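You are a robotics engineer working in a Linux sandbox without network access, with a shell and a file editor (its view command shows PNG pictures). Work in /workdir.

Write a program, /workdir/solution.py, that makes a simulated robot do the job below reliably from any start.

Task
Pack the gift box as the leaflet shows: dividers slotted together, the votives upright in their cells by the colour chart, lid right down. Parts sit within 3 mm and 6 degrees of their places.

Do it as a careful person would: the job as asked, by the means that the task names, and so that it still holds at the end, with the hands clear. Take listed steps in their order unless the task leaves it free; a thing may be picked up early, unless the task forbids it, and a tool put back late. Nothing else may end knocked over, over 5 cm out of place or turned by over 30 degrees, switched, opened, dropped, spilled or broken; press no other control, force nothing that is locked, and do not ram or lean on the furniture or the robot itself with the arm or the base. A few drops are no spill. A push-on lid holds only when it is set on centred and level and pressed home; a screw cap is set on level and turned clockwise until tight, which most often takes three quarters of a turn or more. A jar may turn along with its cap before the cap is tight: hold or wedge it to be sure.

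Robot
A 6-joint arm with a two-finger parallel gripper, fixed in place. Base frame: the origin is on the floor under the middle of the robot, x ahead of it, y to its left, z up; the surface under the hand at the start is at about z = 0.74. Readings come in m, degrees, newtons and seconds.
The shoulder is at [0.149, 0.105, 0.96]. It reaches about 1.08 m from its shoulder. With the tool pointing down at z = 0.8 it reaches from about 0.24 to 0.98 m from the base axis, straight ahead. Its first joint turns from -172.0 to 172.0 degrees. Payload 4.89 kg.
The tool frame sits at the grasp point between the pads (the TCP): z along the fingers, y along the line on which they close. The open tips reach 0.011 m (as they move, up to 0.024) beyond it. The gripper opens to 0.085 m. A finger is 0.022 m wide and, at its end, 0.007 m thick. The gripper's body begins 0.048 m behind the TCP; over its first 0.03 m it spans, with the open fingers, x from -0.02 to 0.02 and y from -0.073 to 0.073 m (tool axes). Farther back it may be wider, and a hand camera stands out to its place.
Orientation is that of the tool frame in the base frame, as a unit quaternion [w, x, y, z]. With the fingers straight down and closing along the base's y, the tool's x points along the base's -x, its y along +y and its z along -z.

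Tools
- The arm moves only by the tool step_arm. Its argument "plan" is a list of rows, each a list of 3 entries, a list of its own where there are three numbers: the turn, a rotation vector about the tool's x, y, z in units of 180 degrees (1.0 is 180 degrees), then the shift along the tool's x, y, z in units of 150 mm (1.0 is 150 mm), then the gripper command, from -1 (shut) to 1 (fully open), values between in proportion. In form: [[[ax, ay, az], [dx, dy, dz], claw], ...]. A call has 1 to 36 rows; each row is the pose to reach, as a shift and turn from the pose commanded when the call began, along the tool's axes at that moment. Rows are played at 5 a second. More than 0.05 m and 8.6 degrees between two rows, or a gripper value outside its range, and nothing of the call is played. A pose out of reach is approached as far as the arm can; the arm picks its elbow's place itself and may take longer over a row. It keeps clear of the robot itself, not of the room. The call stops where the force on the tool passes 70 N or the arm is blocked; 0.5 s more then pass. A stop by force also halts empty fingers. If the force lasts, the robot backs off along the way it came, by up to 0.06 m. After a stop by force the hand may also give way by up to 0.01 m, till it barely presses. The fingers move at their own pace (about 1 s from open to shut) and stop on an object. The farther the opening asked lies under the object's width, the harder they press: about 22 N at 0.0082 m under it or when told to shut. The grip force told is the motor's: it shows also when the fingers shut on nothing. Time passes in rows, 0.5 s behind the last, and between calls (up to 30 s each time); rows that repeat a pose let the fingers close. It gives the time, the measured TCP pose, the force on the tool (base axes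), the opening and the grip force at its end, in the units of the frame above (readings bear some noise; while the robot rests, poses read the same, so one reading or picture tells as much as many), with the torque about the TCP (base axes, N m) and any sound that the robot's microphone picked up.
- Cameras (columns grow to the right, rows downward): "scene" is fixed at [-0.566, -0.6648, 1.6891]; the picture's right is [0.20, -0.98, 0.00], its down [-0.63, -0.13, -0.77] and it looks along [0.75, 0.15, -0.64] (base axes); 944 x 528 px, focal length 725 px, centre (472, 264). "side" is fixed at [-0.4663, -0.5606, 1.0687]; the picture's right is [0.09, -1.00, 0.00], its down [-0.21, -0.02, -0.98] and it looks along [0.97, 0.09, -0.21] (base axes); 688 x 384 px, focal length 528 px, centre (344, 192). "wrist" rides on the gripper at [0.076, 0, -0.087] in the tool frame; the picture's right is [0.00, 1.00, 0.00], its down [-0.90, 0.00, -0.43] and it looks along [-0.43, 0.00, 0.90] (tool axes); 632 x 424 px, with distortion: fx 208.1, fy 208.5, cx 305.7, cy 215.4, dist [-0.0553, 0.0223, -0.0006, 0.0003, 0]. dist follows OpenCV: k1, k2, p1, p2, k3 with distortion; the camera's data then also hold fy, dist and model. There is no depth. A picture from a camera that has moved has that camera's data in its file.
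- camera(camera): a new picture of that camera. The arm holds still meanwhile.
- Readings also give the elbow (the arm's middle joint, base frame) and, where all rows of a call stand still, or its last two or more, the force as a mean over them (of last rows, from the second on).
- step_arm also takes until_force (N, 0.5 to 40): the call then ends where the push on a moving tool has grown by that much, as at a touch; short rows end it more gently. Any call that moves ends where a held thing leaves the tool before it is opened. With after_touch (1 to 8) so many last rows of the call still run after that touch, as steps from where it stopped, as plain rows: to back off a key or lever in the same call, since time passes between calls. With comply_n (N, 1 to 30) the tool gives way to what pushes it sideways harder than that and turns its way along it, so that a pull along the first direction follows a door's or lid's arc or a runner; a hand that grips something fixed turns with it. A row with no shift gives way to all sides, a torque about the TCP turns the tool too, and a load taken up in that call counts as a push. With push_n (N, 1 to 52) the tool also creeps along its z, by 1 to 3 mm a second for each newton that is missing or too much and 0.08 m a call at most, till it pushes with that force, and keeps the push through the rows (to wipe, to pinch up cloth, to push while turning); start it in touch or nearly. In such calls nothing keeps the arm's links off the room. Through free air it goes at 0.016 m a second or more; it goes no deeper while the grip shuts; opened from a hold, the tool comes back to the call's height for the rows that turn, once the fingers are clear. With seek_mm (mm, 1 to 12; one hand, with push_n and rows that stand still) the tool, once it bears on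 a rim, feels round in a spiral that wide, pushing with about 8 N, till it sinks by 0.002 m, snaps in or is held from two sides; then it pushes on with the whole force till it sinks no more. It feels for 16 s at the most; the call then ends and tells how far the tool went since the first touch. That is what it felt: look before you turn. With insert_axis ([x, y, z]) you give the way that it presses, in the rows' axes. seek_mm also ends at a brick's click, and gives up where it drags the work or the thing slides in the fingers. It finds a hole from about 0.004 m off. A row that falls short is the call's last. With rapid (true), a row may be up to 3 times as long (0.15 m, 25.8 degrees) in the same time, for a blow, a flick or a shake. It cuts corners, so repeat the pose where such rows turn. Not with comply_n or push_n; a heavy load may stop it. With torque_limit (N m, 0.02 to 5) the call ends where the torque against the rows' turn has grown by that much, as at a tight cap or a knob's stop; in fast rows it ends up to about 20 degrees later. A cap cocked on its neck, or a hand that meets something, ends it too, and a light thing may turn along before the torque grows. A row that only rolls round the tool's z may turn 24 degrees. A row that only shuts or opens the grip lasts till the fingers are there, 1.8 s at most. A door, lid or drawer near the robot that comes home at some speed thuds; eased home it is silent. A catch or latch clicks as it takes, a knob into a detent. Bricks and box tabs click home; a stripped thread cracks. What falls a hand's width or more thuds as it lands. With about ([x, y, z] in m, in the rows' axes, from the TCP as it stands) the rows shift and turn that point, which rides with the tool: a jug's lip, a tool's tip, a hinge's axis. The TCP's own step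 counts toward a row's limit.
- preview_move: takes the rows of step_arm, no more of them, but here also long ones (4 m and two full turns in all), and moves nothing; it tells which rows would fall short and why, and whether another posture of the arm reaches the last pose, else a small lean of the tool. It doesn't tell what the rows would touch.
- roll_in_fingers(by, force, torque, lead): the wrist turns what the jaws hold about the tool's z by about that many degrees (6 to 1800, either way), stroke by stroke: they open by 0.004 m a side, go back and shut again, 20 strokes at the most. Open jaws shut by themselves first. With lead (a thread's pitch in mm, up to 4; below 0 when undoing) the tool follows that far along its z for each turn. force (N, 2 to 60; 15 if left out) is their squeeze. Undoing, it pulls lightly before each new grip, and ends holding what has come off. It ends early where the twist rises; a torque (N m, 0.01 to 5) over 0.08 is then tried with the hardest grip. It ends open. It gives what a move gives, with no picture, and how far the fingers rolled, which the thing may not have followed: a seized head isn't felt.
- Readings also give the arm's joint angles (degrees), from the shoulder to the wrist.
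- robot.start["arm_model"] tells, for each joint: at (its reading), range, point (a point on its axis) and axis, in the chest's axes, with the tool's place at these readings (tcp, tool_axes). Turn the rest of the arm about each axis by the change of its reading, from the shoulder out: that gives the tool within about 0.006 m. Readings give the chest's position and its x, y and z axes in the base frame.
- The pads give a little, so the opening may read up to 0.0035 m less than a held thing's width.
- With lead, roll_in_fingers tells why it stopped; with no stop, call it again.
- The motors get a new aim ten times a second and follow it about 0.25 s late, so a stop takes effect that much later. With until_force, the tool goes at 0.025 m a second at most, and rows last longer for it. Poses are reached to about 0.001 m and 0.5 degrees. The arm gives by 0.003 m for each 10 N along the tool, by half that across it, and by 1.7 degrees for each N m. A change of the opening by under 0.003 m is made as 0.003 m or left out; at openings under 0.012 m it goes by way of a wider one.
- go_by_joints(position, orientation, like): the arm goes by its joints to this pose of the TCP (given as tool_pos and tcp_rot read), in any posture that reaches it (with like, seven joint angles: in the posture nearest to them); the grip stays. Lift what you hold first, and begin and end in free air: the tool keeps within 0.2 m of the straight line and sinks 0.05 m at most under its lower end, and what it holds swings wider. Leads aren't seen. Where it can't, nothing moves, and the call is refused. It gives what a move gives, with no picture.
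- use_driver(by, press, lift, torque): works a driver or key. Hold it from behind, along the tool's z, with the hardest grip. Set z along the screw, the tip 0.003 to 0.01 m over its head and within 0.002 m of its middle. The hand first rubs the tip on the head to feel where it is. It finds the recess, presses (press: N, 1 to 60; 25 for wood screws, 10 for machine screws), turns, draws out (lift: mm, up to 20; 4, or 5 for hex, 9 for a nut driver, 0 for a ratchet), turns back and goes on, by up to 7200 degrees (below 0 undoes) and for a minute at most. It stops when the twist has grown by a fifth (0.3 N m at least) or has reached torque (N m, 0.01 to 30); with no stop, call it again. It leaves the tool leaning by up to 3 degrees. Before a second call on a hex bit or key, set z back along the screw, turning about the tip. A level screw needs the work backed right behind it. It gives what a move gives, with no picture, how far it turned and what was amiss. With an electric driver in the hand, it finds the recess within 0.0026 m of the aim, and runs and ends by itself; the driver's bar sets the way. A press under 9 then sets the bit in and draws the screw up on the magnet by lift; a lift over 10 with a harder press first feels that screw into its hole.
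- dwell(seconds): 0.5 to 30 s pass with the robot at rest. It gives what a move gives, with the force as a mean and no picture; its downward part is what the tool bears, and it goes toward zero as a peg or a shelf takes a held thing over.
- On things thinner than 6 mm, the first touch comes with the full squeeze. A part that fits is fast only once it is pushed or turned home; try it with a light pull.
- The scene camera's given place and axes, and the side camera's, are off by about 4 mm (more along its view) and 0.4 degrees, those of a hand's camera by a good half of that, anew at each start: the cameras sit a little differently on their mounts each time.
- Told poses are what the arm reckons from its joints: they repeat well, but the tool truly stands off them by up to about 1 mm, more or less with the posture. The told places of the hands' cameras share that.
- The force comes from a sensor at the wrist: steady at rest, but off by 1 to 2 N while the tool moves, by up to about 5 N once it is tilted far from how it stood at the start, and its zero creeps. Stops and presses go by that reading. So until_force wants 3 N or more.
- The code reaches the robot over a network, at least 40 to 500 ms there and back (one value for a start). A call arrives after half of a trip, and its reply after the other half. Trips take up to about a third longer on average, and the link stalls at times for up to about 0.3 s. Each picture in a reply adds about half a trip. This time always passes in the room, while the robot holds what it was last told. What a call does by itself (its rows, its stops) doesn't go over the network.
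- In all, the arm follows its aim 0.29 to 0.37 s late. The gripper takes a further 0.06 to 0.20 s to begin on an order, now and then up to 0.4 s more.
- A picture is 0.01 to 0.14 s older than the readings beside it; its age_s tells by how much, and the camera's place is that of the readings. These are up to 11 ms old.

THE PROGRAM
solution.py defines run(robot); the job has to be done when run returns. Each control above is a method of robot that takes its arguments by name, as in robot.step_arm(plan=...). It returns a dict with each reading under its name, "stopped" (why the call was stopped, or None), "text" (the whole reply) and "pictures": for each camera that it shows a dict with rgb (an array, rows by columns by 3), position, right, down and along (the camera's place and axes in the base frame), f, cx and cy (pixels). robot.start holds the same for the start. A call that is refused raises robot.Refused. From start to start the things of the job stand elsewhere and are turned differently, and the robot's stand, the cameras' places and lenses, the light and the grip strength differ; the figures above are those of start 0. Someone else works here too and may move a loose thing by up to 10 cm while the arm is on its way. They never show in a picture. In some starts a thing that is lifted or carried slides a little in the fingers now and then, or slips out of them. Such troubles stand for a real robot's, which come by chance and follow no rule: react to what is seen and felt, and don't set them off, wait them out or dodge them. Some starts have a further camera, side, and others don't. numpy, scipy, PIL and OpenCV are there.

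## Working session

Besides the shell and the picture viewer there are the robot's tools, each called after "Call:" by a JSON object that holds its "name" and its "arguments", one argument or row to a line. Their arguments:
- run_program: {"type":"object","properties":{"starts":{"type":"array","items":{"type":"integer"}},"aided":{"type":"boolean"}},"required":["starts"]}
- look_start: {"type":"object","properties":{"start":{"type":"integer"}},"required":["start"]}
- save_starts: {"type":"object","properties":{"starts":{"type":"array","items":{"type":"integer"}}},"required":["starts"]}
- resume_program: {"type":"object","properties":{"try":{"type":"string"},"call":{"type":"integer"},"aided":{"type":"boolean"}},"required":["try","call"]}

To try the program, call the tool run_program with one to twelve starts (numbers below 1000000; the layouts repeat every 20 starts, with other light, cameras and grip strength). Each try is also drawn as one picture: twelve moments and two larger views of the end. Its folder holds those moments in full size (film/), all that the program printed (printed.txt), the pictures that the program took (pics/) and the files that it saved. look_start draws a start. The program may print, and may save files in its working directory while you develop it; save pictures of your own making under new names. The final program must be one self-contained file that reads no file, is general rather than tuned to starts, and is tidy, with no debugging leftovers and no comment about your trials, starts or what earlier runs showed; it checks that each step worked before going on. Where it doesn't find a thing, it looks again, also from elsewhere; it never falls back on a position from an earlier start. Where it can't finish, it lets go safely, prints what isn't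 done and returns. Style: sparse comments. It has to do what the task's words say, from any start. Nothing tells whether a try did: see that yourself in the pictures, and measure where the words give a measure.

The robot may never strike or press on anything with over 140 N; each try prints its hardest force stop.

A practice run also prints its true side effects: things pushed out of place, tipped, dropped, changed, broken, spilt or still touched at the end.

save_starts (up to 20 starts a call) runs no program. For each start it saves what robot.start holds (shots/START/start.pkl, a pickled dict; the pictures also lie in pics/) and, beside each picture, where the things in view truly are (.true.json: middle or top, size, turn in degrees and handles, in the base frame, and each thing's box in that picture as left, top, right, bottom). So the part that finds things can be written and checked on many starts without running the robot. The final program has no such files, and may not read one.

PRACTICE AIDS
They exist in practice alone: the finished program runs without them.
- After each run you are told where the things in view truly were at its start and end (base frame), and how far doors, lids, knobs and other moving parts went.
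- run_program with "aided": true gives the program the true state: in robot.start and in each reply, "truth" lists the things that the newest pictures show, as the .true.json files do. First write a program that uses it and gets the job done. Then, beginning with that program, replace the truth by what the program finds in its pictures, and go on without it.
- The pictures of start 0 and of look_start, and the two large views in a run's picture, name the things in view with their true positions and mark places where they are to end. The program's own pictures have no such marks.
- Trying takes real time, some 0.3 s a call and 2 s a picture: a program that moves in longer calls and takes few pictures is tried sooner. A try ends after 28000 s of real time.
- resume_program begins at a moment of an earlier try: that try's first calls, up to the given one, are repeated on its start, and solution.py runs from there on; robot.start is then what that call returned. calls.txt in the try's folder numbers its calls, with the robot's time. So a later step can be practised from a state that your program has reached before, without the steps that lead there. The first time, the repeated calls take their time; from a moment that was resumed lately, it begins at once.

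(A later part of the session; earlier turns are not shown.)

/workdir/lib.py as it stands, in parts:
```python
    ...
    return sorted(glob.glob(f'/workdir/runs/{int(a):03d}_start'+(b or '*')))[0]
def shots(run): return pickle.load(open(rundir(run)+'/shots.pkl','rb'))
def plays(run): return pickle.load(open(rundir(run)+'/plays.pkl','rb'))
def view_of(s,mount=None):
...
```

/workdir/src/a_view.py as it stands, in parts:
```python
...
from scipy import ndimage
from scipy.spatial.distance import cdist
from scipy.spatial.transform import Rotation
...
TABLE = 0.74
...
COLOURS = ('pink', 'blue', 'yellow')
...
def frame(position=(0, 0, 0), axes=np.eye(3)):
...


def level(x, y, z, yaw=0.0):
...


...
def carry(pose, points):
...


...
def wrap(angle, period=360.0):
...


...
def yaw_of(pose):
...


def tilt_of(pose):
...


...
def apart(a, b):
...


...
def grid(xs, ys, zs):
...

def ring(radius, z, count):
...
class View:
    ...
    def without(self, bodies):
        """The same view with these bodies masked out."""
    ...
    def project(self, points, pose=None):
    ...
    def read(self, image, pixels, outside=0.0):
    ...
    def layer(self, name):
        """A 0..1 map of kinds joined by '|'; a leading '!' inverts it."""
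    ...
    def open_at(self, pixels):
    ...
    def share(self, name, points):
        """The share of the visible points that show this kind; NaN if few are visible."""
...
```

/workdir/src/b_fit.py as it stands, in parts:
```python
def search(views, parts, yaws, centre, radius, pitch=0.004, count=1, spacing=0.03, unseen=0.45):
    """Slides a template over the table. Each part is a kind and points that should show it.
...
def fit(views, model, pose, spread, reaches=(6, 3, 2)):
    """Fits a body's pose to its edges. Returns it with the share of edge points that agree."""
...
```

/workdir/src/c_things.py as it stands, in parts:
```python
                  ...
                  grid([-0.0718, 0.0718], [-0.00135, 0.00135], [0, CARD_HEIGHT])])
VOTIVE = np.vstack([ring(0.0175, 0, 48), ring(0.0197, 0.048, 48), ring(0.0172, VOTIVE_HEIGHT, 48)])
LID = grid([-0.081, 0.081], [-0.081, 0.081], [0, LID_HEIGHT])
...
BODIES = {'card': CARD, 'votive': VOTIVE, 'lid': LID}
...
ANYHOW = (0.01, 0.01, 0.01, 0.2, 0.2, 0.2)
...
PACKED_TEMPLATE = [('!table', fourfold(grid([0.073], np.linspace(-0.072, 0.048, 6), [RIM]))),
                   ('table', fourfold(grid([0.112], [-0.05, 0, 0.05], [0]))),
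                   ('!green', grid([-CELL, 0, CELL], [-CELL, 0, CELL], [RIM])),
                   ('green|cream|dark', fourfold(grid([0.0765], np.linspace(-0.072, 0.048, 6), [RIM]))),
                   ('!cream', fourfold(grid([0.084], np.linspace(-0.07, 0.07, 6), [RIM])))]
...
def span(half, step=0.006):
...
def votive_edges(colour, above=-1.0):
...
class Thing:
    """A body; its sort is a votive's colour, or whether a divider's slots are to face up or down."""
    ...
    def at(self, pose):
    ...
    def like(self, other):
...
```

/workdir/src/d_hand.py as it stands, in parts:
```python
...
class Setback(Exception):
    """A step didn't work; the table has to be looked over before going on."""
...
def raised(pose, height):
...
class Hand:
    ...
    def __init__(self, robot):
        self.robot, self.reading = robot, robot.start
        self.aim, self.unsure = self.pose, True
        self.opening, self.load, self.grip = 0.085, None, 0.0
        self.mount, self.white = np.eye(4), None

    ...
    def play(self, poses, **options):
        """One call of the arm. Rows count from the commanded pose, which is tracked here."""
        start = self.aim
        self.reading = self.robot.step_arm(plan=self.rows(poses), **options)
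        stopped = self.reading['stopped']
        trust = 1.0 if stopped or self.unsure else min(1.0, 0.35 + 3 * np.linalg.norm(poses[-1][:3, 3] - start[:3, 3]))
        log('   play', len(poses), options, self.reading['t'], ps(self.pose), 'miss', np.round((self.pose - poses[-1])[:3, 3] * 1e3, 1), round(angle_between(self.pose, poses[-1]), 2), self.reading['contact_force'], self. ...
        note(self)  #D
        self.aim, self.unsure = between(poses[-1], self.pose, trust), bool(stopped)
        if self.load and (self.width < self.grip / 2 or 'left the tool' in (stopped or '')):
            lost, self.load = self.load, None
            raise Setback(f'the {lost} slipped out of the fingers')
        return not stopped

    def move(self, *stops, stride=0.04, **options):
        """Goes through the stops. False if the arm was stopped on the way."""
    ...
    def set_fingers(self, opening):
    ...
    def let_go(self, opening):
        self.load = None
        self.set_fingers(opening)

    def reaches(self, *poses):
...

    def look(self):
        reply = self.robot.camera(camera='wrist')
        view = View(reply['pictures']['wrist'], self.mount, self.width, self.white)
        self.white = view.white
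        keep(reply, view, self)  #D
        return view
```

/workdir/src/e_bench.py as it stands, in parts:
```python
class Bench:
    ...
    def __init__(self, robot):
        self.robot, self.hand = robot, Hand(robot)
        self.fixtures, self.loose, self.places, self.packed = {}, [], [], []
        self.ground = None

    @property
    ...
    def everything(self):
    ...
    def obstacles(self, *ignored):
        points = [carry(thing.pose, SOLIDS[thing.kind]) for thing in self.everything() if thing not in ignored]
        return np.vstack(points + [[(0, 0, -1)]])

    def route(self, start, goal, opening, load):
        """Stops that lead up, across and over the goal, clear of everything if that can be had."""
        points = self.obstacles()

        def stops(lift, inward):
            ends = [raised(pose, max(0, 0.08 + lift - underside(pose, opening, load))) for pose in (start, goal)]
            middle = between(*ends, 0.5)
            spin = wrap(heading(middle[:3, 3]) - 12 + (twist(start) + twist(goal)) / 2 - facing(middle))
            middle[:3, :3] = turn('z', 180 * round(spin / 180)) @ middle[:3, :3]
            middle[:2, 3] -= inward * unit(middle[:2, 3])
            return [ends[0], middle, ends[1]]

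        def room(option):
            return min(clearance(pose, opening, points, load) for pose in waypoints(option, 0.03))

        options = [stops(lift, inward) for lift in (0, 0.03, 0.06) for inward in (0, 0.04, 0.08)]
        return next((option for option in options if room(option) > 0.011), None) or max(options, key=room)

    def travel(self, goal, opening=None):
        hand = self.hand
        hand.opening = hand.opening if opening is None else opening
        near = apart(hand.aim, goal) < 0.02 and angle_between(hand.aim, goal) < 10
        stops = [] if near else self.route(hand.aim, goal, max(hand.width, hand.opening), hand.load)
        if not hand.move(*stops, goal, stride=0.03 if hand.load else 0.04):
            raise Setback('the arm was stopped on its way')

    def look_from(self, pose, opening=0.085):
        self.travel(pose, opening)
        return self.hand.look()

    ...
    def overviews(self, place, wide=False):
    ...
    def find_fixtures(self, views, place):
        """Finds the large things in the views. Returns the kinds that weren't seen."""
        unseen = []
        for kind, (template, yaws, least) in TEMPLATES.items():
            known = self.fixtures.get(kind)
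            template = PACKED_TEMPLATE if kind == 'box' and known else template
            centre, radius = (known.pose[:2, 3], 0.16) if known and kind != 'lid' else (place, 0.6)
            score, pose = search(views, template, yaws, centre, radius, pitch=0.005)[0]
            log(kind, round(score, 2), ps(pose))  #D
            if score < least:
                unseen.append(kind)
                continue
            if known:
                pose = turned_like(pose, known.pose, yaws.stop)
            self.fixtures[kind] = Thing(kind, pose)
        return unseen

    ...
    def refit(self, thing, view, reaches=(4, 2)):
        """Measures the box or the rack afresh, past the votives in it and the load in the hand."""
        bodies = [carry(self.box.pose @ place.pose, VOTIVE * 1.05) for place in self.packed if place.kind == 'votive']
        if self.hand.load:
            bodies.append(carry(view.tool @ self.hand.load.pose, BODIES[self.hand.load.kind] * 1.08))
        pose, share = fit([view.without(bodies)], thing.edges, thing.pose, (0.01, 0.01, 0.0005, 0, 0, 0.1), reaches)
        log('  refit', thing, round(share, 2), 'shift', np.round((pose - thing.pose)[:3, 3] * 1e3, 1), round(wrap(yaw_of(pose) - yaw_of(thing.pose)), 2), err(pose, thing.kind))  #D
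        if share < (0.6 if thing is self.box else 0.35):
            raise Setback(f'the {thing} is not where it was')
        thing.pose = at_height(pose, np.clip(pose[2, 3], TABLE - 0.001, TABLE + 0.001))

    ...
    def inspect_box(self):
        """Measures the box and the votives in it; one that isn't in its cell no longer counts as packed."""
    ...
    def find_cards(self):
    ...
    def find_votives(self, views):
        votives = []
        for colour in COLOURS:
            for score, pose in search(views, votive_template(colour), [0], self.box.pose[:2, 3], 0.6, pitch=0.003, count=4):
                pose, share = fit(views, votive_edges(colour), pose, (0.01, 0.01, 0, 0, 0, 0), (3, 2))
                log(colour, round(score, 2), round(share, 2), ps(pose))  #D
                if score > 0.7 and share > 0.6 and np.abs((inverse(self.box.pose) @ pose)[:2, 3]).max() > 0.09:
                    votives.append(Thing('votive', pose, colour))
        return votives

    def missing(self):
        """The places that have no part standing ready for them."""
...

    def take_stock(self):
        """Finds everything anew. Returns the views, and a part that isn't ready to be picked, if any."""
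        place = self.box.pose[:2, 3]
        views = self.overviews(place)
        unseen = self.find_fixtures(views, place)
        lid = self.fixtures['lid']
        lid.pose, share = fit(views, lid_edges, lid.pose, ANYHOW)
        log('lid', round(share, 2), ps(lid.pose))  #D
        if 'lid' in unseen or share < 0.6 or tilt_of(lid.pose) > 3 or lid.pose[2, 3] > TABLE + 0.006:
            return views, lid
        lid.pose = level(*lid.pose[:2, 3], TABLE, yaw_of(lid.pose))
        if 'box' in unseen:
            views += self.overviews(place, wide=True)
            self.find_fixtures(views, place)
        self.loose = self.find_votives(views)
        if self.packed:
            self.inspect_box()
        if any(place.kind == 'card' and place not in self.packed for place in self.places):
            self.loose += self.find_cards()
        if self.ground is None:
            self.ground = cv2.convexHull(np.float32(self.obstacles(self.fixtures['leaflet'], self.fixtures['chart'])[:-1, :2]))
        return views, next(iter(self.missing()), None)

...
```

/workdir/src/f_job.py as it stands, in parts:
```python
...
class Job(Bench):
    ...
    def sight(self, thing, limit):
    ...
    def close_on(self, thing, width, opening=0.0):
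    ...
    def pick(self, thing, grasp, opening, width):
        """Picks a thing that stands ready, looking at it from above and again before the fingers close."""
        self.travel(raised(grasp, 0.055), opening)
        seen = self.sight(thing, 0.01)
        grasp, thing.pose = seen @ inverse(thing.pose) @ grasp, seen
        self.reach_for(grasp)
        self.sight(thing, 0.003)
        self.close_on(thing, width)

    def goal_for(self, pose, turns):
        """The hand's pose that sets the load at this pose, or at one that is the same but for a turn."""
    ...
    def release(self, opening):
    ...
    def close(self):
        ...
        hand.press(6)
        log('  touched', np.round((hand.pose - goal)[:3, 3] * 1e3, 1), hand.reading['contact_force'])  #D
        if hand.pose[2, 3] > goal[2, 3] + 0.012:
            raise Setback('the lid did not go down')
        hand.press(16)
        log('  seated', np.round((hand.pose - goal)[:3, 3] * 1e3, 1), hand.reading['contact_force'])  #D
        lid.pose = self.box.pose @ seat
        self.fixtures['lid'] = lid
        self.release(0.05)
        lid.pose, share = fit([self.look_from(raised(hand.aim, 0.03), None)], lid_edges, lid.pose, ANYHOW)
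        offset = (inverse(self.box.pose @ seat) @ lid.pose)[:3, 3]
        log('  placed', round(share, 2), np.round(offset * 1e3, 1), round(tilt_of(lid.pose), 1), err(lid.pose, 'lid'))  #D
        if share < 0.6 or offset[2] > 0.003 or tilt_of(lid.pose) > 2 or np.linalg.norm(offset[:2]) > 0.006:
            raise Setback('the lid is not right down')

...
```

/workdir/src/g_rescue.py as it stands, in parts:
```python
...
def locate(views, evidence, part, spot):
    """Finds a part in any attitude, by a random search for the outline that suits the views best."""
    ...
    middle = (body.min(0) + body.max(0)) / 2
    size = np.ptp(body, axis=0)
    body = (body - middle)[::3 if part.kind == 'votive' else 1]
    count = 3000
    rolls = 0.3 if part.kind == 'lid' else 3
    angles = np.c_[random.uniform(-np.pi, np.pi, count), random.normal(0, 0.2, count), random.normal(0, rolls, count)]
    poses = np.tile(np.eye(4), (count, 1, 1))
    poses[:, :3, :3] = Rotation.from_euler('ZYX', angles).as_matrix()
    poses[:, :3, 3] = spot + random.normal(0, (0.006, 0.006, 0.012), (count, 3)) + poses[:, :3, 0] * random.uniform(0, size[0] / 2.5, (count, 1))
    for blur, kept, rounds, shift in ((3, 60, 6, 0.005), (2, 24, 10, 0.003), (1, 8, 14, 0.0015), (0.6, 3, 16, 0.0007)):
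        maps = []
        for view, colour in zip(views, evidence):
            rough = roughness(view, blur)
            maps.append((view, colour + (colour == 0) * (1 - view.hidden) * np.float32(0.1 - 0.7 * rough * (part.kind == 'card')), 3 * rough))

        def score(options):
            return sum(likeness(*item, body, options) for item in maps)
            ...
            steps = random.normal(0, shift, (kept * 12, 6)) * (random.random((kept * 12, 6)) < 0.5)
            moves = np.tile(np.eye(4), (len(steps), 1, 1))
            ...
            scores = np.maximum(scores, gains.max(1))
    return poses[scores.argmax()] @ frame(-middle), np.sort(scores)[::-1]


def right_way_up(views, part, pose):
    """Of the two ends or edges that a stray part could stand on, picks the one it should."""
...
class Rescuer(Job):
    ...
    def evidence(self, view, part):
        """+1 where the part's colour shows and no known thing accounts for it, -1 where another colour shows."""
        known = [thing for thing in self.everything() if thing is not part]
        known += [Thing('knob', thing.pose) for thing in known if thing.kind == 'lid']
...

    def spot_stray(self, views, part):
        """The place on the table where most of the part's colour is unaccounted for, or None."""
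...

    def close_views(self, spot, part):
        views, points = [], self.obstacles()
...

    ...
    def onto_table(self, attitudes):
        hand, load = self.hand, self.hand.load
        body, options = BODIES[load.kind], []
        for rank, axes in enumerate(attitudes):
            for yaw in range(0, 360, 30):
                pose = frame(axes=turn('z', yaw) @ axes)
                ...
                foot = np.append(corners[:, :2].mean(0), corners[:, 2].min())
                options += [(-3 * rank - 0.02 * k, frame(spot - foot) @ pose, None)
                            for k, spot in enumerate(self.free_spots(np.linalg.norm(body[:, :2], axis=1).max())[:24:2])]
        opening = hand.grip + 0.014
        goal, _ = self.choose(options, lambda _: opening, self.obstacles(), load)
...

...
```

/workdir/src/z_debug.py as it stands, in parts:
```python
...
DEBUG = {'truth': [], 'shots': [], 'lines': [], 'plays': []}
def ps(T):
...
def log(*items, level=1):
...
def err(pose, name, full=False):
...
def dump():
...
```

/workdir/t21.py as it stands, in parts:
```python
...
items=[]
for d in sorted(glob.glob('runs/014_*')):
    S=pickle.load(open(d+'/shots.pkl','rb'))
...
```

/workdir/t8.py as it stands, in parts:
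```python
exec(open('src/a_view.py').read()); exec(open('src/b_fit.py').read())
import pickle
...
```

Call:
{"name": "run_program", "arguments": {
  "starts": [29,32,35,36],
  "aided": true
}}

```text
start 29: the program ran to its end; ended at 451 s after 293 calls; force stops 0; side effects: none; picture: runs/015_start29/film.png
truly, at the start (base frame, m): gift box middle [0.445, -0.329, 0.76], turned 63.0 degrees; card divider middle [0.508, -0.097, 0.767], turned -141.0 degrees; card divider middle [0.533, -0.128, 0.767], turned -141.0 degrees; card divider middle [0.558, -0.159, 0.767], turned -141.0 degrees; card divider middle [0.583, -0.19, 0.767], turned -141.0 degrees; votive middle [0.298, -0.411, 0.768], turned -122.0 degrees; votive middle [0.366, -0.476, 0.768], turned -10.0 degrees; votive middle [0.436, -0.568, 0.768], turned -110.0 degrees; votive middle [0.233, -0.462, 0.768], turned 80.0 degrees; votive middle [0.273, -0.585, 0.768], turned -116.0 degrees; votive middle [0.35, -0.626, 0.768], turned 82.0 degrees; votive middle [0.14, -0.542, 0.768], turned 94.0 degrees; votive middle [0.202, -0.683, 0.768], turned 41.0 degrees; votive middle [0.286, -0.695, 0.768], turned -49.0 degrees; gift lid middle [0.822, -0.074, 0.782], turned 134.0 degrees; divider rack middle [0.545, -0.143, 0.751], turned -141.0 degrees
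truly, at the end (base frame, m): gift box middle [0.445, -0.328, 0.76], turned 64.0 degrees; card divider middle [0.466, -0.339, 0.763], turned 64.0 degrees; card divider middle [0.423, -0.318, 0.763], turned 64.0 degrees; card divider middle [0.434, -0.35, 0.763], turned 154.0 degrees; card divider middle [0.455, -0.306, 0.763], turned 154.0 degrees; votive middle [0.445, -0.328, 0.776], turned -122.0 degrees; votive middle [0.468, -0.391, 0.776], turned -10.0 degrees; votive middle [0.423, -0.265, 0.776], turned -110.0 degrees; votive middle [0.508, -0.306, 0.776], turned 79.0 degrees; votive middle [0.424, -0.371, 0.776], turned -116.0 degrees; votive middle [0.403, -0.308, 0.776], turned 82.0 degrees; votive middle [0.488, -0.349, 0.776], turned 109.0 degrees; votive middle [0.382, -0.351, 0.776], turned 55.0 degrees; votive middle [0.466, -0.285, 0.776], turned -34.0 degrees; gift lid middle [0.445, -0.328, 0.79], turned 64.0 degrees; divider rack middle [0.544, -0.141, 0.751], turned -141.0 degrees
CENTRE pink votive
CENTRE pink votive
CENTRE pink votive
The box is packed and its lid is down.

start 32: the program ran to its end; ended at 504 s after 293 calls; force stops 0; side effects: none; picture: runs/015_start32/film.png
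truly, at the start (base frame, m): gift box middle [0.416, -0.362, 0.76], turned 139.0 degrees; card divider middle [0.48, -0.169, 0.767], turned -129.0 degrees; card divider middle [0.511, -0.194, 0.767], turned -129.0 degrees; card divider middle [0.542, -0.219, 0.767], turned -129.0 degrees; card divider middle [0.573, -0.245, 0.767], turned -129.0 degrees; votive middle [0.234, -0.438, 0.768], turned 86.0 degrees; votive middle [0.358, -0.499, 0.768], turned 134.0 degrees; votive middle [0.357, -0.594, 0.768], turned 18.0 degrees; votive middle [0.201, -0.349, 0.768], turned -26.0 degrees; votive middle [0.149, -0.481, 0.768], turned 24.0 degrees; votive middle [0.291, -0.54, 0.768], turned 32.0 degrees; votive middle [0.034, -0.614, 0.768], turned -20.0 degrees; votive middle [0.201, -0.529, 0.768], turned 16.0 degrees; votive middle [0.285, -0.709, 0.768], turned -148.0 degrees; gift lid middle [0.769, -0.1, 0.782], turned -95.0 degrees
truly, at the end (base frame, m): gift box middle [0.417, -0.364, 0.76], turned 138.0 degrees; card divider middle [0.434, -0.38, 0.763], turned 48.0 degrees; card divider middle [0.399, -0.348, 0.763], turned 48.0 degrees; card divider middle [0.401, -0.382, 0.763], turned 138.0 degrees; card divider middle [0.433, -0.346, 0.763], turned 138.0 degrees; votive middle [0.417, -0.364, 0.776], turned -19.0 degrees; votive middle [0.42, -0.431, 0.776], turned 119.0 degrees; votive middle [0.414, -0.296, 0.776], turned -87.0 degrees; votive middle [0.385, -0.4, 0.776], turned -41.0 degrees; votive middle [0.381, -0.332, 0.776], turned 24.0 degrees; votive middle [0.483, -0.361, 0.776], turned 17.0 degrees; votive middle [0.35, -0.368, 0.776], turned -6.0 degrees; votive middle [0.453, -0.396, 0.776], turned 15.0 degrees; votive middle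 [0.45, -0.329, 0.776], turned -148.0 degrees; gift lid middle [0.417, -0.364, 0.79], turned -132.0 degrees; divider rack middle [0.527, -0.207, 0.751], turned -129.0 degrees
CENTRE pink votive
CENTRE pink votive
CENTRE pink votive
The box is packed and its lid is down.

start 35: the program ran to its end; ended at 508 s after 330 calls; force stops 0; side effects: none; picture: runs/015_start35/film.png
truly, at the start (base frame, m): gift box middle [0.54, -0.31, 0.76], turned 138.0 degrees; card divider middle [0.637, -0.11, 0.767], turned -154.0 degrees; card divider middle [0.654, -0.146, 0.767], turned -154.0 degrees; card divider middle [0.672, -0.182, 0.767], turned -154.0 degrees; card divider middle [0.69, -0.218, 0.767], turned -154.0 degrees; votive middle [0.42, -0.412, 0.768], turned -72.0 degrees; votive middle [0.458, -0.485, 0.768], turned -42.0 degrees; votive middle [0.516, -0.62, 0.768], turned 55.0 degrees; votive middle [0.318, -0.397, 0.768], turned 44.0 degrees; votive middle [0.284, -0.489, 0.768], turned 97.0 degrees; votive middle [0.427, -0.546, 0.768], turned 16.0 degrees; votive middle [0.216, -0.451, 0.768], turned 159.0 degrees; votive middle [0.291, -0.603, 0.768], turned 157.0 degrees; votive middle [0.365, -0.642, 0.768], turned -97.0 degrees; gift lid middle [0.832, 0.014, 0.782], turned 167.0 degrees; divider rack middle [0.663, -0.164, 0.751], turned -154.0 degrees
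truly, at the end (base frame, m): gift box middle [0.539, -0.309, 0.76], turned 139.0 degrees; card divider middle [0.557, -0.325, 0.763], turned 49.0 degrees; card divider middle [0.521, -0.293, 0.763], turned -131.0 degrees; card divider middle [0.523, -0.327, 0.763], turned 139.0 degrees; card divider middle [0.554, -0.291, 0.763], turned 139.0 degrees; votive middle [0.543, -0.376, 0.776], turned -102.0 degrees; votive middle [0.538, -0.309, 0.776], turned -163.0 degrees; votive middle [0.534, -0.242, 0.776], turned -160.0 degrees; votive middle [0.507, -0.346, 0.776], turned 14.0 degrees; votive middle [0.503, -0.279, 0.776], turned 172.0 degrees; votive middle [0.606, -0.305, 0.776], turned 101.0 degrees; votive middle [0.574, -0.342, 0.776], turned 148.0 degrees; votive middle [0.471, -0.314, 0.776], turned 147.0 degrees; votive middle [0.571, -0.273, 0.776], turned -22.0 degrees; gift lid middle [0.538, -0.309, 0.79], turned 139.0 degrees; divider rack middle [0.663, -0.163, 0.751], turned -154.0 degrees
STRAY blue votive (0.4268,-0.5462,0.7386) yaw -113.25 tilt 1.6 [6903. 6897. 6888.] #17 [truth-est [-0.3 -0.4  1.4] yaw 0.0 tilt 0]
GRIP  3.0 0.058 [0.    0.    0.054] lean 2
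CENTRE pink votive
CENTRE pink votive
CENTRE pink votive
The box is packed and its lid is down.

start 36: the program ran to its end; ended at 584 s after 289 calls; force stops 0; side effects: none; picture: runs/015_start36/film.png
truly, at the start (base frame, m): gift box middle [0.49, -0.306, 0.76], turned -141.0 degrees; card divider middle [0.544, -0.095, 0.767], turned -136.0 degrees; card divider middle [0.572, -0.124, 0.767], turned -136.0 degrees; card divider middle [0.6, -0.153, 0.767], turned -136.0 degrees; card divider middle [0.628, -0.181, 0.767], turned -136.0 degrees; votive middle [0.259, -0.385, 0.768], turned -12.0 degrees; votive middle [0.314, -0.447, 0.768], turned -16.0 degrees; votive middle [0.438, -0.445, 0.768], turned 54.0 degrees; votive middle [0.224, -0.549, 0.768], turned -127.0 degrees; votive middle [0.316, -0.552, 0.768], turned -87.0 degrees; votive middle [0.402, -0.574, 0.768], turned -60.0 degrees; votive middle [0.19, -0.413, 0.768], turned -150.0 degrees; votive middle [0.254, -0.602, 0.768], turned 49.0 degrees; votive middle [0.203, -0.673, 0.768], turned 165.0 degrees; gift lid middle [0.803, -0.017, 0.782], turned -99.0 degrees; divider rack middle [0.586, -0.138, 0.751], turned -136.0 degrees
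truly, at the end (base frame, m): gift box middle [0.491, -0.304, 0.76], turned -140.0 degrees; card divider middle [0.506, -0.323, 0.763], turned -140.0 degrees; card divider middle [0.475, -0.286, 0.763], turned -140.0 degrees; card divider middle [0.473, -0.32, 0.763], turned 130.0 degrees; card divider middle [0.509, -0.289, 0.763], turned 130.0 degrees; votive middle [0.497, -0.237, 0.776], turned 48.0 degrees; votive middle [0.491, -0.304, 0.776], turned 44.0 degrees; votive middle [0.485, -0.371, 0.776], turned 129.0 degrees; votive middle [0.461, -0.268, 0.776], turned -52.0 degrees; votive middle [0.455, -0.335, 0.776], turned -28.0 degrees; votive middle [0.558, -0.311, 0.776], turned 0.0 degrees; votive middle [0.522, -0.341, 0.776], turned -75.0 degrees; votive middle [0.528, -0.274, 0.776], turned 124.0 degrees; votive middle [0.424, -0.298, 0.776], turned -121.0 degrees; gift lid middle [0.491, -0.304, 0.79], turned -140.0 degrees; leaflet middle [0.678, -0.476, 0.873], turned -139.0 degrees
CENTRE pink votive
CENTRE pink votive
CENTRE pink votive
The box is packed and its lid is down.
```

```bash
cd /workdir && ls runs/015_start35 && cat > stats.py <<'E'
import sys,glob,re,collections,numpy as np
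D=collections.defaultdict(list)
for r in sys.argv[1].split(','):
  for f in sorted(glob.glob(f'/workdir/runs/{int(r):03d}_*/log.txt')):
    tag=f.split('/')[-2].replace('_start','.').lstrip('0')
    for l in open(f):
        w=l.split()
        def add(k,v): D[k].append((float(v),tag))
        if m:=re.match(r'(box|lid|rack|chart|leaflet) ([\d.]+) \(.*,0\.7400\) yaw -?\d+\.00 tilt 0.0(.*)',l): add('find '+m[1]+(' close' if m[3].strip() else ''),m[2])
        elif m:=re.match(r'lid ([\d.]+) ',l): add('lid share',m[1])
        elif m:=re.match(r'(pink|blue|yellow) ([\d.]+) ([\d.]+)',l):
            if float(m[2])>.8: add('votive score',m[2]); add('votive share '+m[1],m[3])
            else: add('votive other score',m[2])
        elif m:=re.match(r'  sight (\w+).* ([\d.]+) \[ *(\S+) +(\S+)',l.split('#')[0]): add('sight '+m[1],m[2]); add('sight shift '+m[1],np.hypot(float(m[3]),float(m[4])))
        elif m:=re.match(r'  refit (\w+) ([\d.]+)',l): add('refit '+m[1],m[2])
        elif m:=re.match(r'  sits \w+ votive (\S+) (\S+) (\S+) \[',l): add('sits share',m[1]); add('sits colour',m[2]); add('sits off',m[3])
        elif m:=re.match(r'  slot \S+ ([\d.]+) ([\d.]+) \[(.*?)\]',l):
            if float(m[1])>.5: add('slot share',m[1]); add('slot ends',m[2]); d=np.mean([float(x) for x in m[3].split()]); add('dip up' if d>.17 else 'dip down',d)
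        elif m:=re.match(r'  held ([\d.]+)',l): add('held',m[1])
        elif m:=re.match(r'  tamped (\S+)',l): add('tamped',m[1])
        elif m:=re.match(r'  placed ([\d.]+) \[ *(\S+) +(\S+) +(\S+?) *\] (\S+)',l): add('lid placed share',m[1]); add('lid placed xy',np.hypot(float(m[2]),float(m[3]))); add('lid placed z',m[4]); add('lid placed tilt',m[5])
        elif m:=re.match(r'calibrated .*\[([\d. ]+)\] #',l): add('calib',min(map(float,m[1].split())))
for k,v in sorted(D.items()):
    v.sort(); print(f'{k:22s} n={len(v):4d} low',' '.join(f'{a:.2f}' for a,b in v[:4]),f'({v[0][1]}) med {v[len(v)//2][0]:.2f} high',' '.join(f'{a:.2f}' for a,b in v[-3:]),f'({v[-1][1]})')
E
python3 stats.py 15; echo; python3 stats.py 14 | grep -E 'find|votive|slot|dip|calib|refit|held|tamp'
```

```text
calls.txt
film
film.png
log.txt
pics
plays.pkl
printed.txt
shots.pkl
solution.py
stray14.pkl
calib                  n=   4 low 0.96 0.98 1.00 1.00 (15.35) med 1.00 high 0.98 1.00 1.00 (15.32)
dip down               n=  10 low 0.01 0.01 0.01 0.02 (15.32) med 0.03 high 0.03 0.03 0.04 (15.35)
dip up                 n=  10 low 0.27 0.29 0.32 0.32 (15.35) med 0.34 high 0.37 0.39 0.39 (15.35)
find box               n=  13 low 0.49 0.50 0.51 0.59 (15.35) med 0.69 high 0.76 0.77 0.78 (15.36)
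find chart             n=   9 low 0.70 0.74 0.86 0.88 (15.36) med 0.89 high 0.93 0.95 0.95 (15.29)
find chart close       n=   5 low 0.99 0.99 1.00 1.00 (15.35) med 1.00 high 1.00 1.00 1.00 (15.36)
find leaflet           n=   9 low 0.67 0.79 0.80 0.82 (15.36) med 0.83 high 0.90 0.91 0.91 (15.35)
find lid               n=   9 low 0.62 0.66 0.69 0.69 (15.35) med 0.70 high 0.71 0.71 0.74 (15.36)
find rack              n=   9 low 0.61 0.68 0.68 0.69 (15.35) med 0.70 high 0.71 0.73 0.76 (15.29)
held                   n=  20 low 0.80 0.82 0.82 0.83 (15.32) med 0.98 high 1.00 1.00 1.00 (15.32)
lid placed share       n=   4 low 0.92 0.93 0.93 0.96 (15.36) med 0.93 high 0.93 0.93 0.96 (15.29)
lid placed tilt        n=   4 low 0.00 0.10 0.30 0.40 (15.32) med 0.30 high 0.10 0.30 0.40 (15.29)
lid placed xy          n=   4 low 0.32 0.54 0.71 0.90 (15.35) med 0.71 high 0.54 0.71 0.90 (15.32)
lid placed z           n=   4 low -0.20 -0.20 -0.10 0.20 (15.29) med -0.10 high -0.20 -0.10 0.20 (15.36)
lid share              n=   5 low 0.96 0.97 0.97 0.98 (15.29) med 0.97 high 0.97 0.98 0.98 (15.36)
refit box              n= 140 low 0.96 0.97 0.97 0.98 (15.36) med 1.00 high 1.00 1.00 1.00 (15.36)
refit rack             n=   5 low 0.65 0.66 0.66 0.67 (15.35) med 0.66 high 0.66 0.67 0.68 (15.29)
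sight blue             n=  24 low 0.73 0.77 0.78 0.78 (15.35) med 0.98 high 1.00 1.00 1.00 (15.36)
sight divider          n=  32 low 0.99 1.00 1.00 1.00 (15.35) med 1.00 high 1.00 1.00 1.00 (15.36)
sight lid              n=   8 low 0.91 0.93 0.94 0.94 (15.36) med 0.94 high 0.94 0.94 0.96 (15.29)
sight pink             n=  48 low 0.73 0.74 0.78 0.80 (15.35) med 0.98 high 1.00 1.00 1.00 (15.36)
sight shift blue       n=  24 low 0.14 0.14 0.20 0.20 (15.32) med 0.64 high 1.22 2.24 2.50 (15.29)
sight shift divider    n=  32 low 0.14 0.20 0.22 0.22 (15.36) med 0.51 high 1.78 1.84 2.64 (15.29)
sight shift lid        n=   8 low 0.14 0.22 0.40 0.42 (15.35) med 0.50 high 0.71 1.00 1.42 (15.32)
sight shift pink       n=  48 low 0.00 0.00 0.10 0.10 (15.35) med 0.36 high 0.92 1.08 1.08 (15.29)
sight shift yellow     n=  24 low 0.10 0.10 0.14 0.14 (15.32) med 0.50 high 1.33 1.36 2.33 (15.32)
sight yellow           n=  24 low 0.75 0.78 0.82 0.82 (15.35) med 0.93 high 1.00 1.00 1.00 (15.36)
sits colour            n= 120 low 1.00 1.00 1.00 1.00 (15.29) med 1.00 high 1.00 1.00 1.00 (15.36)
sits off               n= 120 low 0.10 0.10 0.10 0.10 (15.29) med 0.70 high 1.40 1.50 1.60 (15.35)
sits share             n= 120 low 0.84 0.86 0.88 0.88 (15.35) med 1.00 high 1.00 1.00 1.00 (15.36)
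slot ends              n=  20 low 1.00 1.00 1.00 1.00 (15.29) med 1.00 high 1.00 1.00 1.00 (15.36)
slot share             n=  20 low 0.98 0.98 1.00 1.00 (15.35) med 1.00 high 1.00 1.00 1.00 (15.36)
tamped                 n=  16 low -0.60 -0.60 -0.40 -0.40 (15.29) med 0.00 high 0.40 0.50 0.60 (15.35)
votive other score     n=  15 low 0.09 0.09 0.09 0.09 (15.29) med 0.09 high 0.12 0.13 0.19 (15.36)
votive score           n=  45 low 0.84 0.89 0.89 0.90 (15.35) med 0.95 high 0.97 0.97 0.98 (15.36)
votive share blue      n=  15 low 0.59 0.68 0.72 0.72 (15.35) med 0.86 high 0.99 0.99 1.00 (15.36)
votive share pink      n=  15 low 0.84 0.85 0.90 0.91 (15.32) med 0.94 high 1.00 1.00 1.00 (15.36)
votive share yellow    n=  15 low 0.79 0.79 0.84 0.88 (15.35) med 0.90 high 0.99 0.99 1.00 (15.29)

calib                  n=  13 low 0.00 0.97 0.98 0.98 (14.35) med 0.98 high 1.00 1.00 1.00 (14.32)
dip down               n=  24 low 0.01 0.01 0.01 0.01 (14.30) med 0.02 high 0.04 0.06 0.07 (14.31)
dip up                 n=  24 low 0.26 0.29 0.30 0.31 (14.34) med 0.33 high 0.40 0.42 0.45 (14.31)
find box               n= 145 low 0.26 0.26 0.27 0.27 (14.35) med 0.44 high 0.81 0.83 0.83 (14.39)
find chart             n= 132 low 0.66 0.68 0.68 0.68 (14.35) med 0.86 high 0.97 0.97 0.97 (14.29)
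find chart close       n=  15 low 0.99 0.99 0.99 0.99 (14.28) med 1.00 high 1.00 1.00 1.00 (14.39)
find leaflet           n= 132 low 0.68 0.72 0.73 0.76 (14.36) med 0.84 high 0.92 0.92 0.93 (14.28)
find lid               n= 132 low 0.57 0.61 0.62 0.63 (14.33) med 0.67 high 0.76 0.76 0.76 (14.32)
find rack              n= 132 low 0.60 0.64 0.66 0.67 (14.35) med 0.72 high 0.76 0.78 0.79 (14.34)
held                   n=  55 low 0.73 0.76 0.83 0.83 (14.32) med 0.96 high 1.00 1.00 1.00 (14.39)
refit box              n= 503 low 0.83 0.88 0.90 0.91 (14.35) med 1.00 high 1.00 1.00 1.00 (14.39)
refit rack             n=  12 low 0.66 0.66 0.66 0.66 (14.29) med 0.67 high 0.68 0.68 0.69 (14.34)
slot ends              n=  48 low 0.98 0.99 1.00 1.00 (14.34) med 1.00 high 1.00 1.00 1.00 (14.39)
slot share             n=  48 low 0.99 0.99 1.00 1.00 (14.33) med 1.00 high 1.00 1.00 1.00 (14.39)
tamped                 n=  48 low -0.80 -0.80 -0.80 -0.60 (14.31) med 0.10 high 0.60 0.60 0.80 (14.30)
votive other score     n= 954 low 0.09 0.09 0.09 0.09 (14.28) med 0.57 high 0.80 0.80 0.80 (14.39)
votive score           n= 306 low 0.81 0.81 0.81 0.81 (14.29) med 0.91 high 0.98 0.99 0.99 (14.32)
votive share blue      n=  54 low 0.76 0.77 0.81 0.81 (14.38) med 0.93 high 1.00 1.00 1.00 (14.39)
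votive share pink      n=  46 low 0.41 0.50 0.50 0.51 (14.29) med 0.97 high 1.00 1.00 1.00 (14.39)
votive share yellow    n= 206 low 0.26 0.26 0.26 0.26 (14.36) med 0.46 high 1.00 1.00 1.00 (14.39)
```

```bash
cd /workdir && cat > t22.py <<'E'
from lib import *
import re,lib
sets=[]
for d in sorted(glob.glob('runs/014_*')+glob.glob('runs/015_*')):
    S=pickle.load(open(d+'/shots.pkl','rb')); L=open(d+'/log.txt').read().splitlines()
    idx=[int([x for x in L[:k] if x.startswith('   shot')][-1].split()[1]) for k,l in enumerate(L) if re.match(r'box [\d.]+ ',l)][2:]
    for i in sorted(set(idx[:1]+idx[1:2]+idx[-1:])):
        views=[view_of(s) for s in S[i-2:i+1]]
        T=[t for s in S[i-2:i+1] for t in s['truth']]
        b=[t for t in T if t['name']=='gift box']
        if not b: continue
        box=level(*b[0]['centre'][:2],TABLE,b[0]['yaw'])
        vs={tuple(t['centre']) for t in T if t['name']=='votive'}
        sets.append((d[5:],views,box,[level(c[0],c[1],c[2]-.028) for c in vs]))
pickle.dump(sets,open('/tmp/sets.pkl','wb'))
for name,views,box,vs in sets:
    n=sum(v[2,3]>.745 for v in vs)
    if n<4: continue
    (s,p),(s2,p2)=search(views,PACKED_TEMPLATE,range(0,90,6),box[:2,3]+(.05,.03),.16,pitch=.005,count=2,spacing=.05)
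    print(name,n,round(s,2),round(s2,2),round(apart(p,box)*1e3),round(wrap(yaw_of(p)-yaw_of(box),90)),np.round([np.nanmean([v.share(k,carry(box,pts)) for v in views]) for k,pts in PACKED_TEMPLATE],2))
items=[]
for name,views,box,vs in sets[:14]:
    for pose in vs:
        if pose[2,3]<.745:
            col=max(COLOURS,key=lambda c:np.nanmean([v.share(c,carry(pose,ring(.012,.05,12))) for v in views]))
            items.append((views,pose,col))
for r0,z0 in ((.0175,0),(.0165,0),(.0185,0),(.0195,0),(.0185,.002),(.0175,.002)):
    lib.VOTIVE=np.vstack([ring(r0, z0, 48), ring(.0197,.048, 48), ring(.0172,.05, 48)])
    out=np.array([(COLOURS.index(c),fit(v,votive_edges(c),p,(0.01,0.01,0,0,0,0),(3,2))[1]) for v,p,c in items])
    print(r0,z0,[np.percentile(out[out[:,0]==k,1],[0,10,50]).round(2) for k in range(3)])
E
python3 t22.py 2>&1 | grep -v Warn
```

```text
014_start29 9 0.45 0.13 0 3 [0.95 1.   1.   0.68 1.  ]
014_start31 9 0.37 0.12 0 -1 [0.95 0.9  1.   0.58 0.98]
014_start31 9 0.37 0.12 0 -1 [0.95 0.91 1.   0.58 0.99]
014_start32 9 0.44 0.15 0 0 [0.97 1.   1.   0.61 0.99]
014_start32 9 0.44 0.15 0 0 [0.98 1.   1.   0.63 0.99]
014_start34 4 0.49 0.13 0 -1 [0.97 1.   1.   0.82 1.  ]
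014_start35 9 0.4 0.13 5 -1 [0.98 0.91 1.   0.69 1.  ]
014_start36 9 0.37 0.13 0 2 [0.96 0.92 1.   0.64 0.99]
014_start36 9 0.36 0.13 0 2 [0.96 0.92 1.   0.65 0.99]
014_start37 9 0.43 0.12 0 0 [0.98 0.92 1.   0.73 0.99]
014_start38 9 0.45 0.13 0 -2 [0.98 0.92 1.   0.64 0.97]
014_start39 9 0.39 0.1 0 -4 [0.97 0.98 1.   0.54 0.99]
014_start39 9 0.39 0.1 0 -4 [0.97 0.98 1.   0.53 0.99]
0.0175 0 [array([0.78, 0.83, 0.95]), array([0.65, 0.69, 0.81]), array([0.68, 0.8 , 0.92])]
0.0165 0 [array([0.84, 0.9 , 0.99]), array([0.78, 0.84, 0.93]), array([0.82, 0.93, 1.  ])]
0.0185 0 [array([0.66, 0.69, 0.79]), array([0.48, 0.53, 0.65]), array([0.55, 0.57, 0.72])]
0.0195 0 [array([0.49, 0.52, 0.6 ]), array([0.42, 0.44, 0.52]), array([0.46, 0.47, 0.53])]
0.0185 0.002 [array([0.71, 0.75, 0.91]), array([0.53, 0.6 , 0.72]), array([0.66, 0.67, 0.84])]
0.0175 0.002 [array([0.83, 0.88, 0.99]), array([0.74, 0.79, 0.91]), array([0.74, 0.88, 0.98])]
```

```bash
cd /workdir && cat > t23.py <<'E'
from lib import *
import re,lib
sets=pickle.load(open('/tmp/sets.pkl','rb'))
items=[];near=[]
for name,views,box,vs in sets[:14]:
    for pose in vs:
        if pose[2,3]<.745:
            col=max(COLOURS,key=lambda c:np.nanmean([v.share(c,carry(pose,ring(.012,.05,12))) for v in views]))
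            items.append((views,pose,col))
for d in sorted(glob.glob('runs/014_*'))[:5]:
    S=pickle.load(open(d+'/shots.pkl','rb'))
    for l in open(d+'/log.txt'):
        if m:=re.match(r'  sight (\w+) votive.*#(\d+)',l):
            s=S[int(m[2])]; v=view_of(s)
            t=min([t for t in s['truth'] if t['name']=='votive'],key=lambda t:np.linalg.norm(t['centre'][:2]-v.tool[:2,3]))
            if np.linalg.norm(t['centre'][:2]-v.tool[:2,3])<.01: near.append(([v],level(*t['centre'][:2],TABLE),m[1]))
for rings in ([(.0175,0)],[(.0165,0)],[(.016,0)],[(.0155,0)],[(.015,0),(.0168,.003)],[(.0145,0),(.0165,.002)],[(.014,0),(.016,.002)],[(.015,0),(.017,.002)]):
    lib.VOTIVE=np.vstack([ring(r,z,48) for r,z in rings]+[ring(.0197,.048, 48), ring(.0172,.05, 48)])
    res=[]
    for its in (items,near):
        f=[(fit(v,votive_edges(c),p,(0.01,0.01,0,0,0,0),(3,2)),p) for v,p,c in its]
        res+=[np.percentile([a[1] for a,p in f],[0,10,50]).round(2),np.mean([apart(a[0],p)*1e3 for a,p in f]).round(2)]
    print(rings,*res)
E
python3 t23.py 2>&1 | grep -v Warn
```

```text
Traceback (most recent call last):
  File "/workdir/t23.py", line 15, in <module>
    t=min([t for t in s['truth'] if t['name']=='votive'],key=lambda t:np.linalg.norm(t['centre'][:2]-v.tool[:2,3]))
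ValueError: min() iterable argument is empty
```

```bash
cd /workdir && sed -i "s/            t=min(\[t for t in s\['truth'\] if t\['name'\]=='votive'\],key/            if not [t for t in s['truth'] if t['name']=='votive']: continue\n&/" t23.py && python3 t23.py 2>&1 | grep -v Warn
```

```text
[(0.0175, 0)] [0.65 0.71 0.89] 1.49 [0.78 0.84 0.98] 0.79
[(0.0165, 0)] [0.78 0.88 0.97] 1.37 [0.74 0.83 0.97] 0.86
[(0.016, 0)] [0.8  0.89 0.97] 1.41 [0.64 0.71 0.86] 0.93
[(0.0155, 0)] [0.76 0.86 0.96] 1.48 [0.49 0.58 0.71] 0.89
[(0.015, 0), (0.0168, 0.003)] [0.79 0.87 0.96] 1.54 [0.71 0.79 0.95] 0.94
[(0.0145, 0), (0.0165, 0.002)] [0.8  0.88 0.97] 1.55 [0.71 0.78 0.94] 0.95
[(0.014, 0), (0.016, 0.002)] [0.78 0.86 0.96] 1.64 [0.49 0.57 0.7 ] 0.89
[(0.015, 0), (0.017, 0.002)] [0.78 0.88 0.96] 1.46 [0.78 0.82 0.97] 0.89
```

```bash
cd /workdir && cat > ed.py <<'E'
def sub(f,old,new,count=1):
    f='/workdir/src/'+f; s=open(f).read(); assert s.count(old)>=1,(f,old); assert count==0 or s.count(old)==count,(f,old,s.count(old)); open(f,'w').write(s.replace(old,new))
def block(f,start,end,new):
    f='/workdir/src/'+f; s=open(f).read(); a=s.index(start); b=len(s) if end is None else s.index(end,a+1); open(f,'w').write(s[:a]+new+s[b:])
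E
python3 - <<'E'
from ed import *
sub('c_things.py','ring(0.0175, 0, 48)','ring(0.0168, 0, 48)')
sub('d_hand.py',"""        self.opening, self.load, self.grip = 0.085, None, 0.0
""","""        self.opening, self.load, self.grip, self.left_at = 0.085, None, 0.0, None
""")
sub('d_hand.py',"""            lost, self.load = self.load, None
""","""            lost, self.load, self.left_at = self.load, None, self.pose[:3, 3]
""")
sub('d_hand.py',"""        self.load = None
        self.set_fingers(opening)
""","""        self.load, self.left_at = None, self.pose[:3, 3]
        self.set_fingers(opening)
""")
sub('d_hand.py',"""    def look(self):
""","""    def load_bodies(self):
        return [carry(self.pose @ self.load.pose, BODIES[self.load.kind] * 1.08)] if self.load else []

    def look(self):
""")
sub('e_bench.py',"""        self.ground = None
""","""        self.failures = []
""")
sub('e_bench.py',"""    def look_from(self, pose, opening=0.085):
        self.travel(pose, opening)
""","""    def look_from(self, pose):
        self.travel(pose, None if self.hand.load else 0.085)
""")
sub('e_bench.py',"""            template = PACKED_TEMPLATE if kind == 'box' and known else template
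""","""            if kind == 'box' and known:
                template, least = PACKED_TEMPLATE, 0.2
""")
sub('e_bench.py',"""        if self.hand.load:
            bodies.append(carry(view.tool @ self.hand.load.pose, BODIES[self.hand.load.kind] * 1.08))
        pose, share = fit([view.without(bodies)], thing.edges""","""        view = view.without(bodies + self.hand.load_bodies())
        pose, share = fit([view], thing.edges""")
sub('e_bench.py',"score > 0.7 and share > 0.6 and","score > 0.7 and share > 0.55 and")
block('e_bench.py','    def take_stock',None,'''    def trusted(self, thing):
        """False if the usual pick has twice failed on the thing as it stands."""
        return sum(other.like(thing) and apart(other.pose, thing.pose) < 0.008 for other in self.failures) < 2

    def lid_ready(self, views):
        lid = self.fixtures['lid']
        pose, share = fit(views, lid_edges, lid.pose, ANYHOW)
        log('lid', round(share, 2), ps(pose))  #D
        lid.pose = level(*pose[:2, 3], TABLE, yaw_of(pose))
        return share > 0.6 and tilt_of(pose) < 3 and pose[2, 3] < TABLE + 0.005 and self.trusted(lid)

    def take_stock(self):
        """Finds everything anew. Returns the views, and a part that isn't ready to be picked, if any."""
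        place = self.box.pose[:2, 3]
        views = self.overviews(place)
        unseen = self.find_fixtures(views, place)
        if unseen:
            views += self.overviews(place, wide=True)
            unseen = self.find_fixtures(views, place)
        self.loose = list(filter(self.trusted, self.find_votives(views)))
        if 'lid' in unseen or not self.lid_ready(views):
            self.fixtures.pop('lid', None)
            return views, Thing('lid', np.eye(4))
        if self.packed:
            self.inspect_box()
        if any(place.kind == 'card' and place not in self.packed for place in self.places):
            self.loose += filter(self.trusted, self.find_cards())
        return views, next(iter(self.missing()), None)

    def free_spots(self, radius):
        """Looks for bare table within easy reach. Returns such places, the roomiest first."""
        steps = span(0.9, 0.01)
        spots = grid(steps, steps, [TABLE]).reshape(len(steps), -1, 3)
        bare = covered = 0
        for view in self.overviews(self.box.pose[:2, 3]):
            view, pixels = view.without(self.hand.load_bodies()), view.project(spots)
            table, seen = view.read(view.layer('table'), pixels) > 0.5, view.open_at(pixels)
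            bare, covered = bare + (seen & table), covered + (seen & ~table)
        spots = spots.reshape(-1, 3)
        gaps = ndimage.distance_transform_edt(ndimage.median_filter(bare > covered, 3), 0.01).ravel()
        gaps = np.minimum(gaps, KDTree(self.obstacles()[:, :2]).query(spots[:, :2])[0])
        merit = (np.minimum(gaps, radius + 0.07) - 0.15 * np.abs(np.linalg.norm(spots[:, :2], axis=1) - 0.62)
                 - 0.1 * np.linalg.norm(spots - self.box.pose[:3, 3], axis=1))
        chosen = []
        for k in np.argsort(-merit):
            if gaps[k] > radius + 0.012 and len(chosen) < 10 and all(np.linalg.norm(spots[k] - other) > 0.04 for other in chosen):
                chosen.append(spots[k])
        log('  spots', np.round(chosen, 2)[:, :2].tolist() if chosen else None)  #D
        return chosen
''')
sub('a_view.py','from scipy.spatial.distance','from scipy.spatial import KDTree\nfrom scipy.spatial.distance')
sub('f_job.py',', None)\n',')\n',0)
sub('f_job.py',"[self.look_from(raised(hand.aim, 0.03), None)]","[hand.look()]")
sub('f_job.py',"""        self.release(0.05)
""","""        self.release(0.05)
        hand.move(raised(hand.aim, 0.03))
""")
sub('f_job.py',"""        self.travel(raised(grasp, 0.055), opening)
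""","""        self.failures.append(copy.copy(thing))
        self.travel(raised(grasp, 0.055), opening)
""")
sub('f_job.py',"""        self.sight(thing, 0.003)
        self.close_on(thing, width)
""","""        self.sight(thing, 0.003)
        self.close_on(thing, width)
        self.failures.pop()
""")
# rescue
sub('g_rescue.py',"size[0] / 2.5, (count, 1))","size[0] / 2.2, (count, 1))")
block('g_rescue.py','    def spot_stray','    def close_views','''    def spot_stray(self, views, part, hint, radius):
        """The place near the hint where most of the part's colour is unaccounted for, or None."""
        steps = np.linspace(-radius, radius, 201)
        maps = [self.evidence(view, part) for view in views]
        planes = []
        for z in np.arange(0.002, 0.08, 0.006):
            points = grid(hint[0] + steps, hint[1] + steps, [TABLE + z]).reshape(len(steps), -1, 3)
            seen = np.array([view.read(found, view.project(points)) for view, found in zip(views, maps)])
            planes.append(((seen > 0.5).sum(0) >= 2) & ((seen < -0.5).sum(0) < len(views) / 4))
        planes = np.array(planes)
        density = ndimage.gaussian_filter(np.float32(planes.any(0)), 1.5 / radius)
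        weighted = density * np.exp(-np.hypot(steps[:, None], steps) / 0.25)
        i, j = np.unravel_index(weighted.argmax(), density.shape)
        log('  stray density', round(float(density[i, j]), 2), (hint[0] + steps[i]).round(3), (hint[1] + steps[j]).round(3))  #D
        if density[i, j] < 0.02:
            return None
        layers, rows, columns = np.nonzero(planes)
        near = np.hypot(steps[rows] - steps[i], steps[columns] - steps[j]) < (0.04 if part.kind == 'votive' else 0.16)
        height = 0.002 + 0.006 * layers[near].mean()
        return np.array([hint[0] + steps[rows[near]].mean(), hint[1] + steps[columns[near]].mean(), TABLE + height])

    def find_stray(self, views, part):
        hint = self.box.pose[:3, 3] if self.hand.left_at is None else self.hand.left_at
        spot = self.spot_stray(views, part, hint, 0.55)
        if spot is None:
            spot = self.spot_stray(views + self.overviews(hint, wide=True), part, hint, 0.7)
        if spot is None:
            spot = np.array([*hint[:2], TABLE + 0.025])
        first = len(DEBUG['shots'])  #D
        views = self.close_views(spot, part)
        spot = self.spot_stray(views, part, spot, 0.2)
        pickle.dump(dict(first=first, count=len(views), spot=spot, hint=hint, part=vars(part), things=[vars(t) for t in self.everything() if t is not part]), open(f'stray{first}.pkl', 'wb'))  #D
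        if spot is None:
            raise Setback(f'the {part} was not found')
        pose = locate(views, [self.evidence(view, part) for view in views], part, spot)
        return part.at(right_way_up(views, part, pose))

''')
block('g_rescue.py',"        hand = self.hand\n        spot = self.spot_stray(views, part)","        points = self.obstacles()\n        self.loose.append","""        hand, stray = self.hand, self.find_stray(views, part)
        log('STRAY', stray, ps(stray.pose), err(stray.pose, stray.kind).split('[truth-est')[-1], level=0)  #D
""")
sub('g_rescue.py',"@ frame(-middle), np.sort(scores)[::-1]","@ frame(-middle)")
sub('g_rescue.py',"[thing for thing in self.everything() if thing is not part]","self.everything()")
sub('g_rescue.py',"""        body, options = BODIES[load.kind], []
""","""        body, options = BODIES[load.kind], []
        spots = self.free_spots(np.linalg.norm(body[:, :2], axis=1).max())
""")
sub('g_rescue.py',"""                options += [(-3 * rank - 0.02 * k, frame(spot - foot) @ pose, None)
                            for k, spot in enumerate(self.free_spots(np.linalg.norm(body[:, :2], axis=1).max())[:24:2])]
""","""                options += [(-3 * rank - 0.05 * k, frame(spot - foot) @ pose, None) for k, spot in enumerate(spots)]
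""")
E
grep -n "look_from" src/f_job.py src/g_rescue.py | cut -c1-170
echo '{"drop": [["votive",1,0.0,0.15],["votive",1,0.1,0.6],["votive",1,0.5,0.9],["votive",1,0.0,0.5]], "stop": true}' > dev.json; python3 build.py
```

```text
src/f_job.py:76:        view = self.look_from(frame(0.012 * goal[:3, 0]) @ raised(goal, mouth + 0.014))
src/f_job.py:122:        view = self.look_from(raised(self.goal_for(self.box.pose @ place.pose, diagonals), 0.072))
src/f_job.py:163:        view = self.look_from(frame(-0.07 * unit(goal[:3, 0] * (1, 1, 0))) @ raised(goal, 0.072))
src/g_rescue.py:190:                views.append(self.look_from(pose))
1646 lines
```

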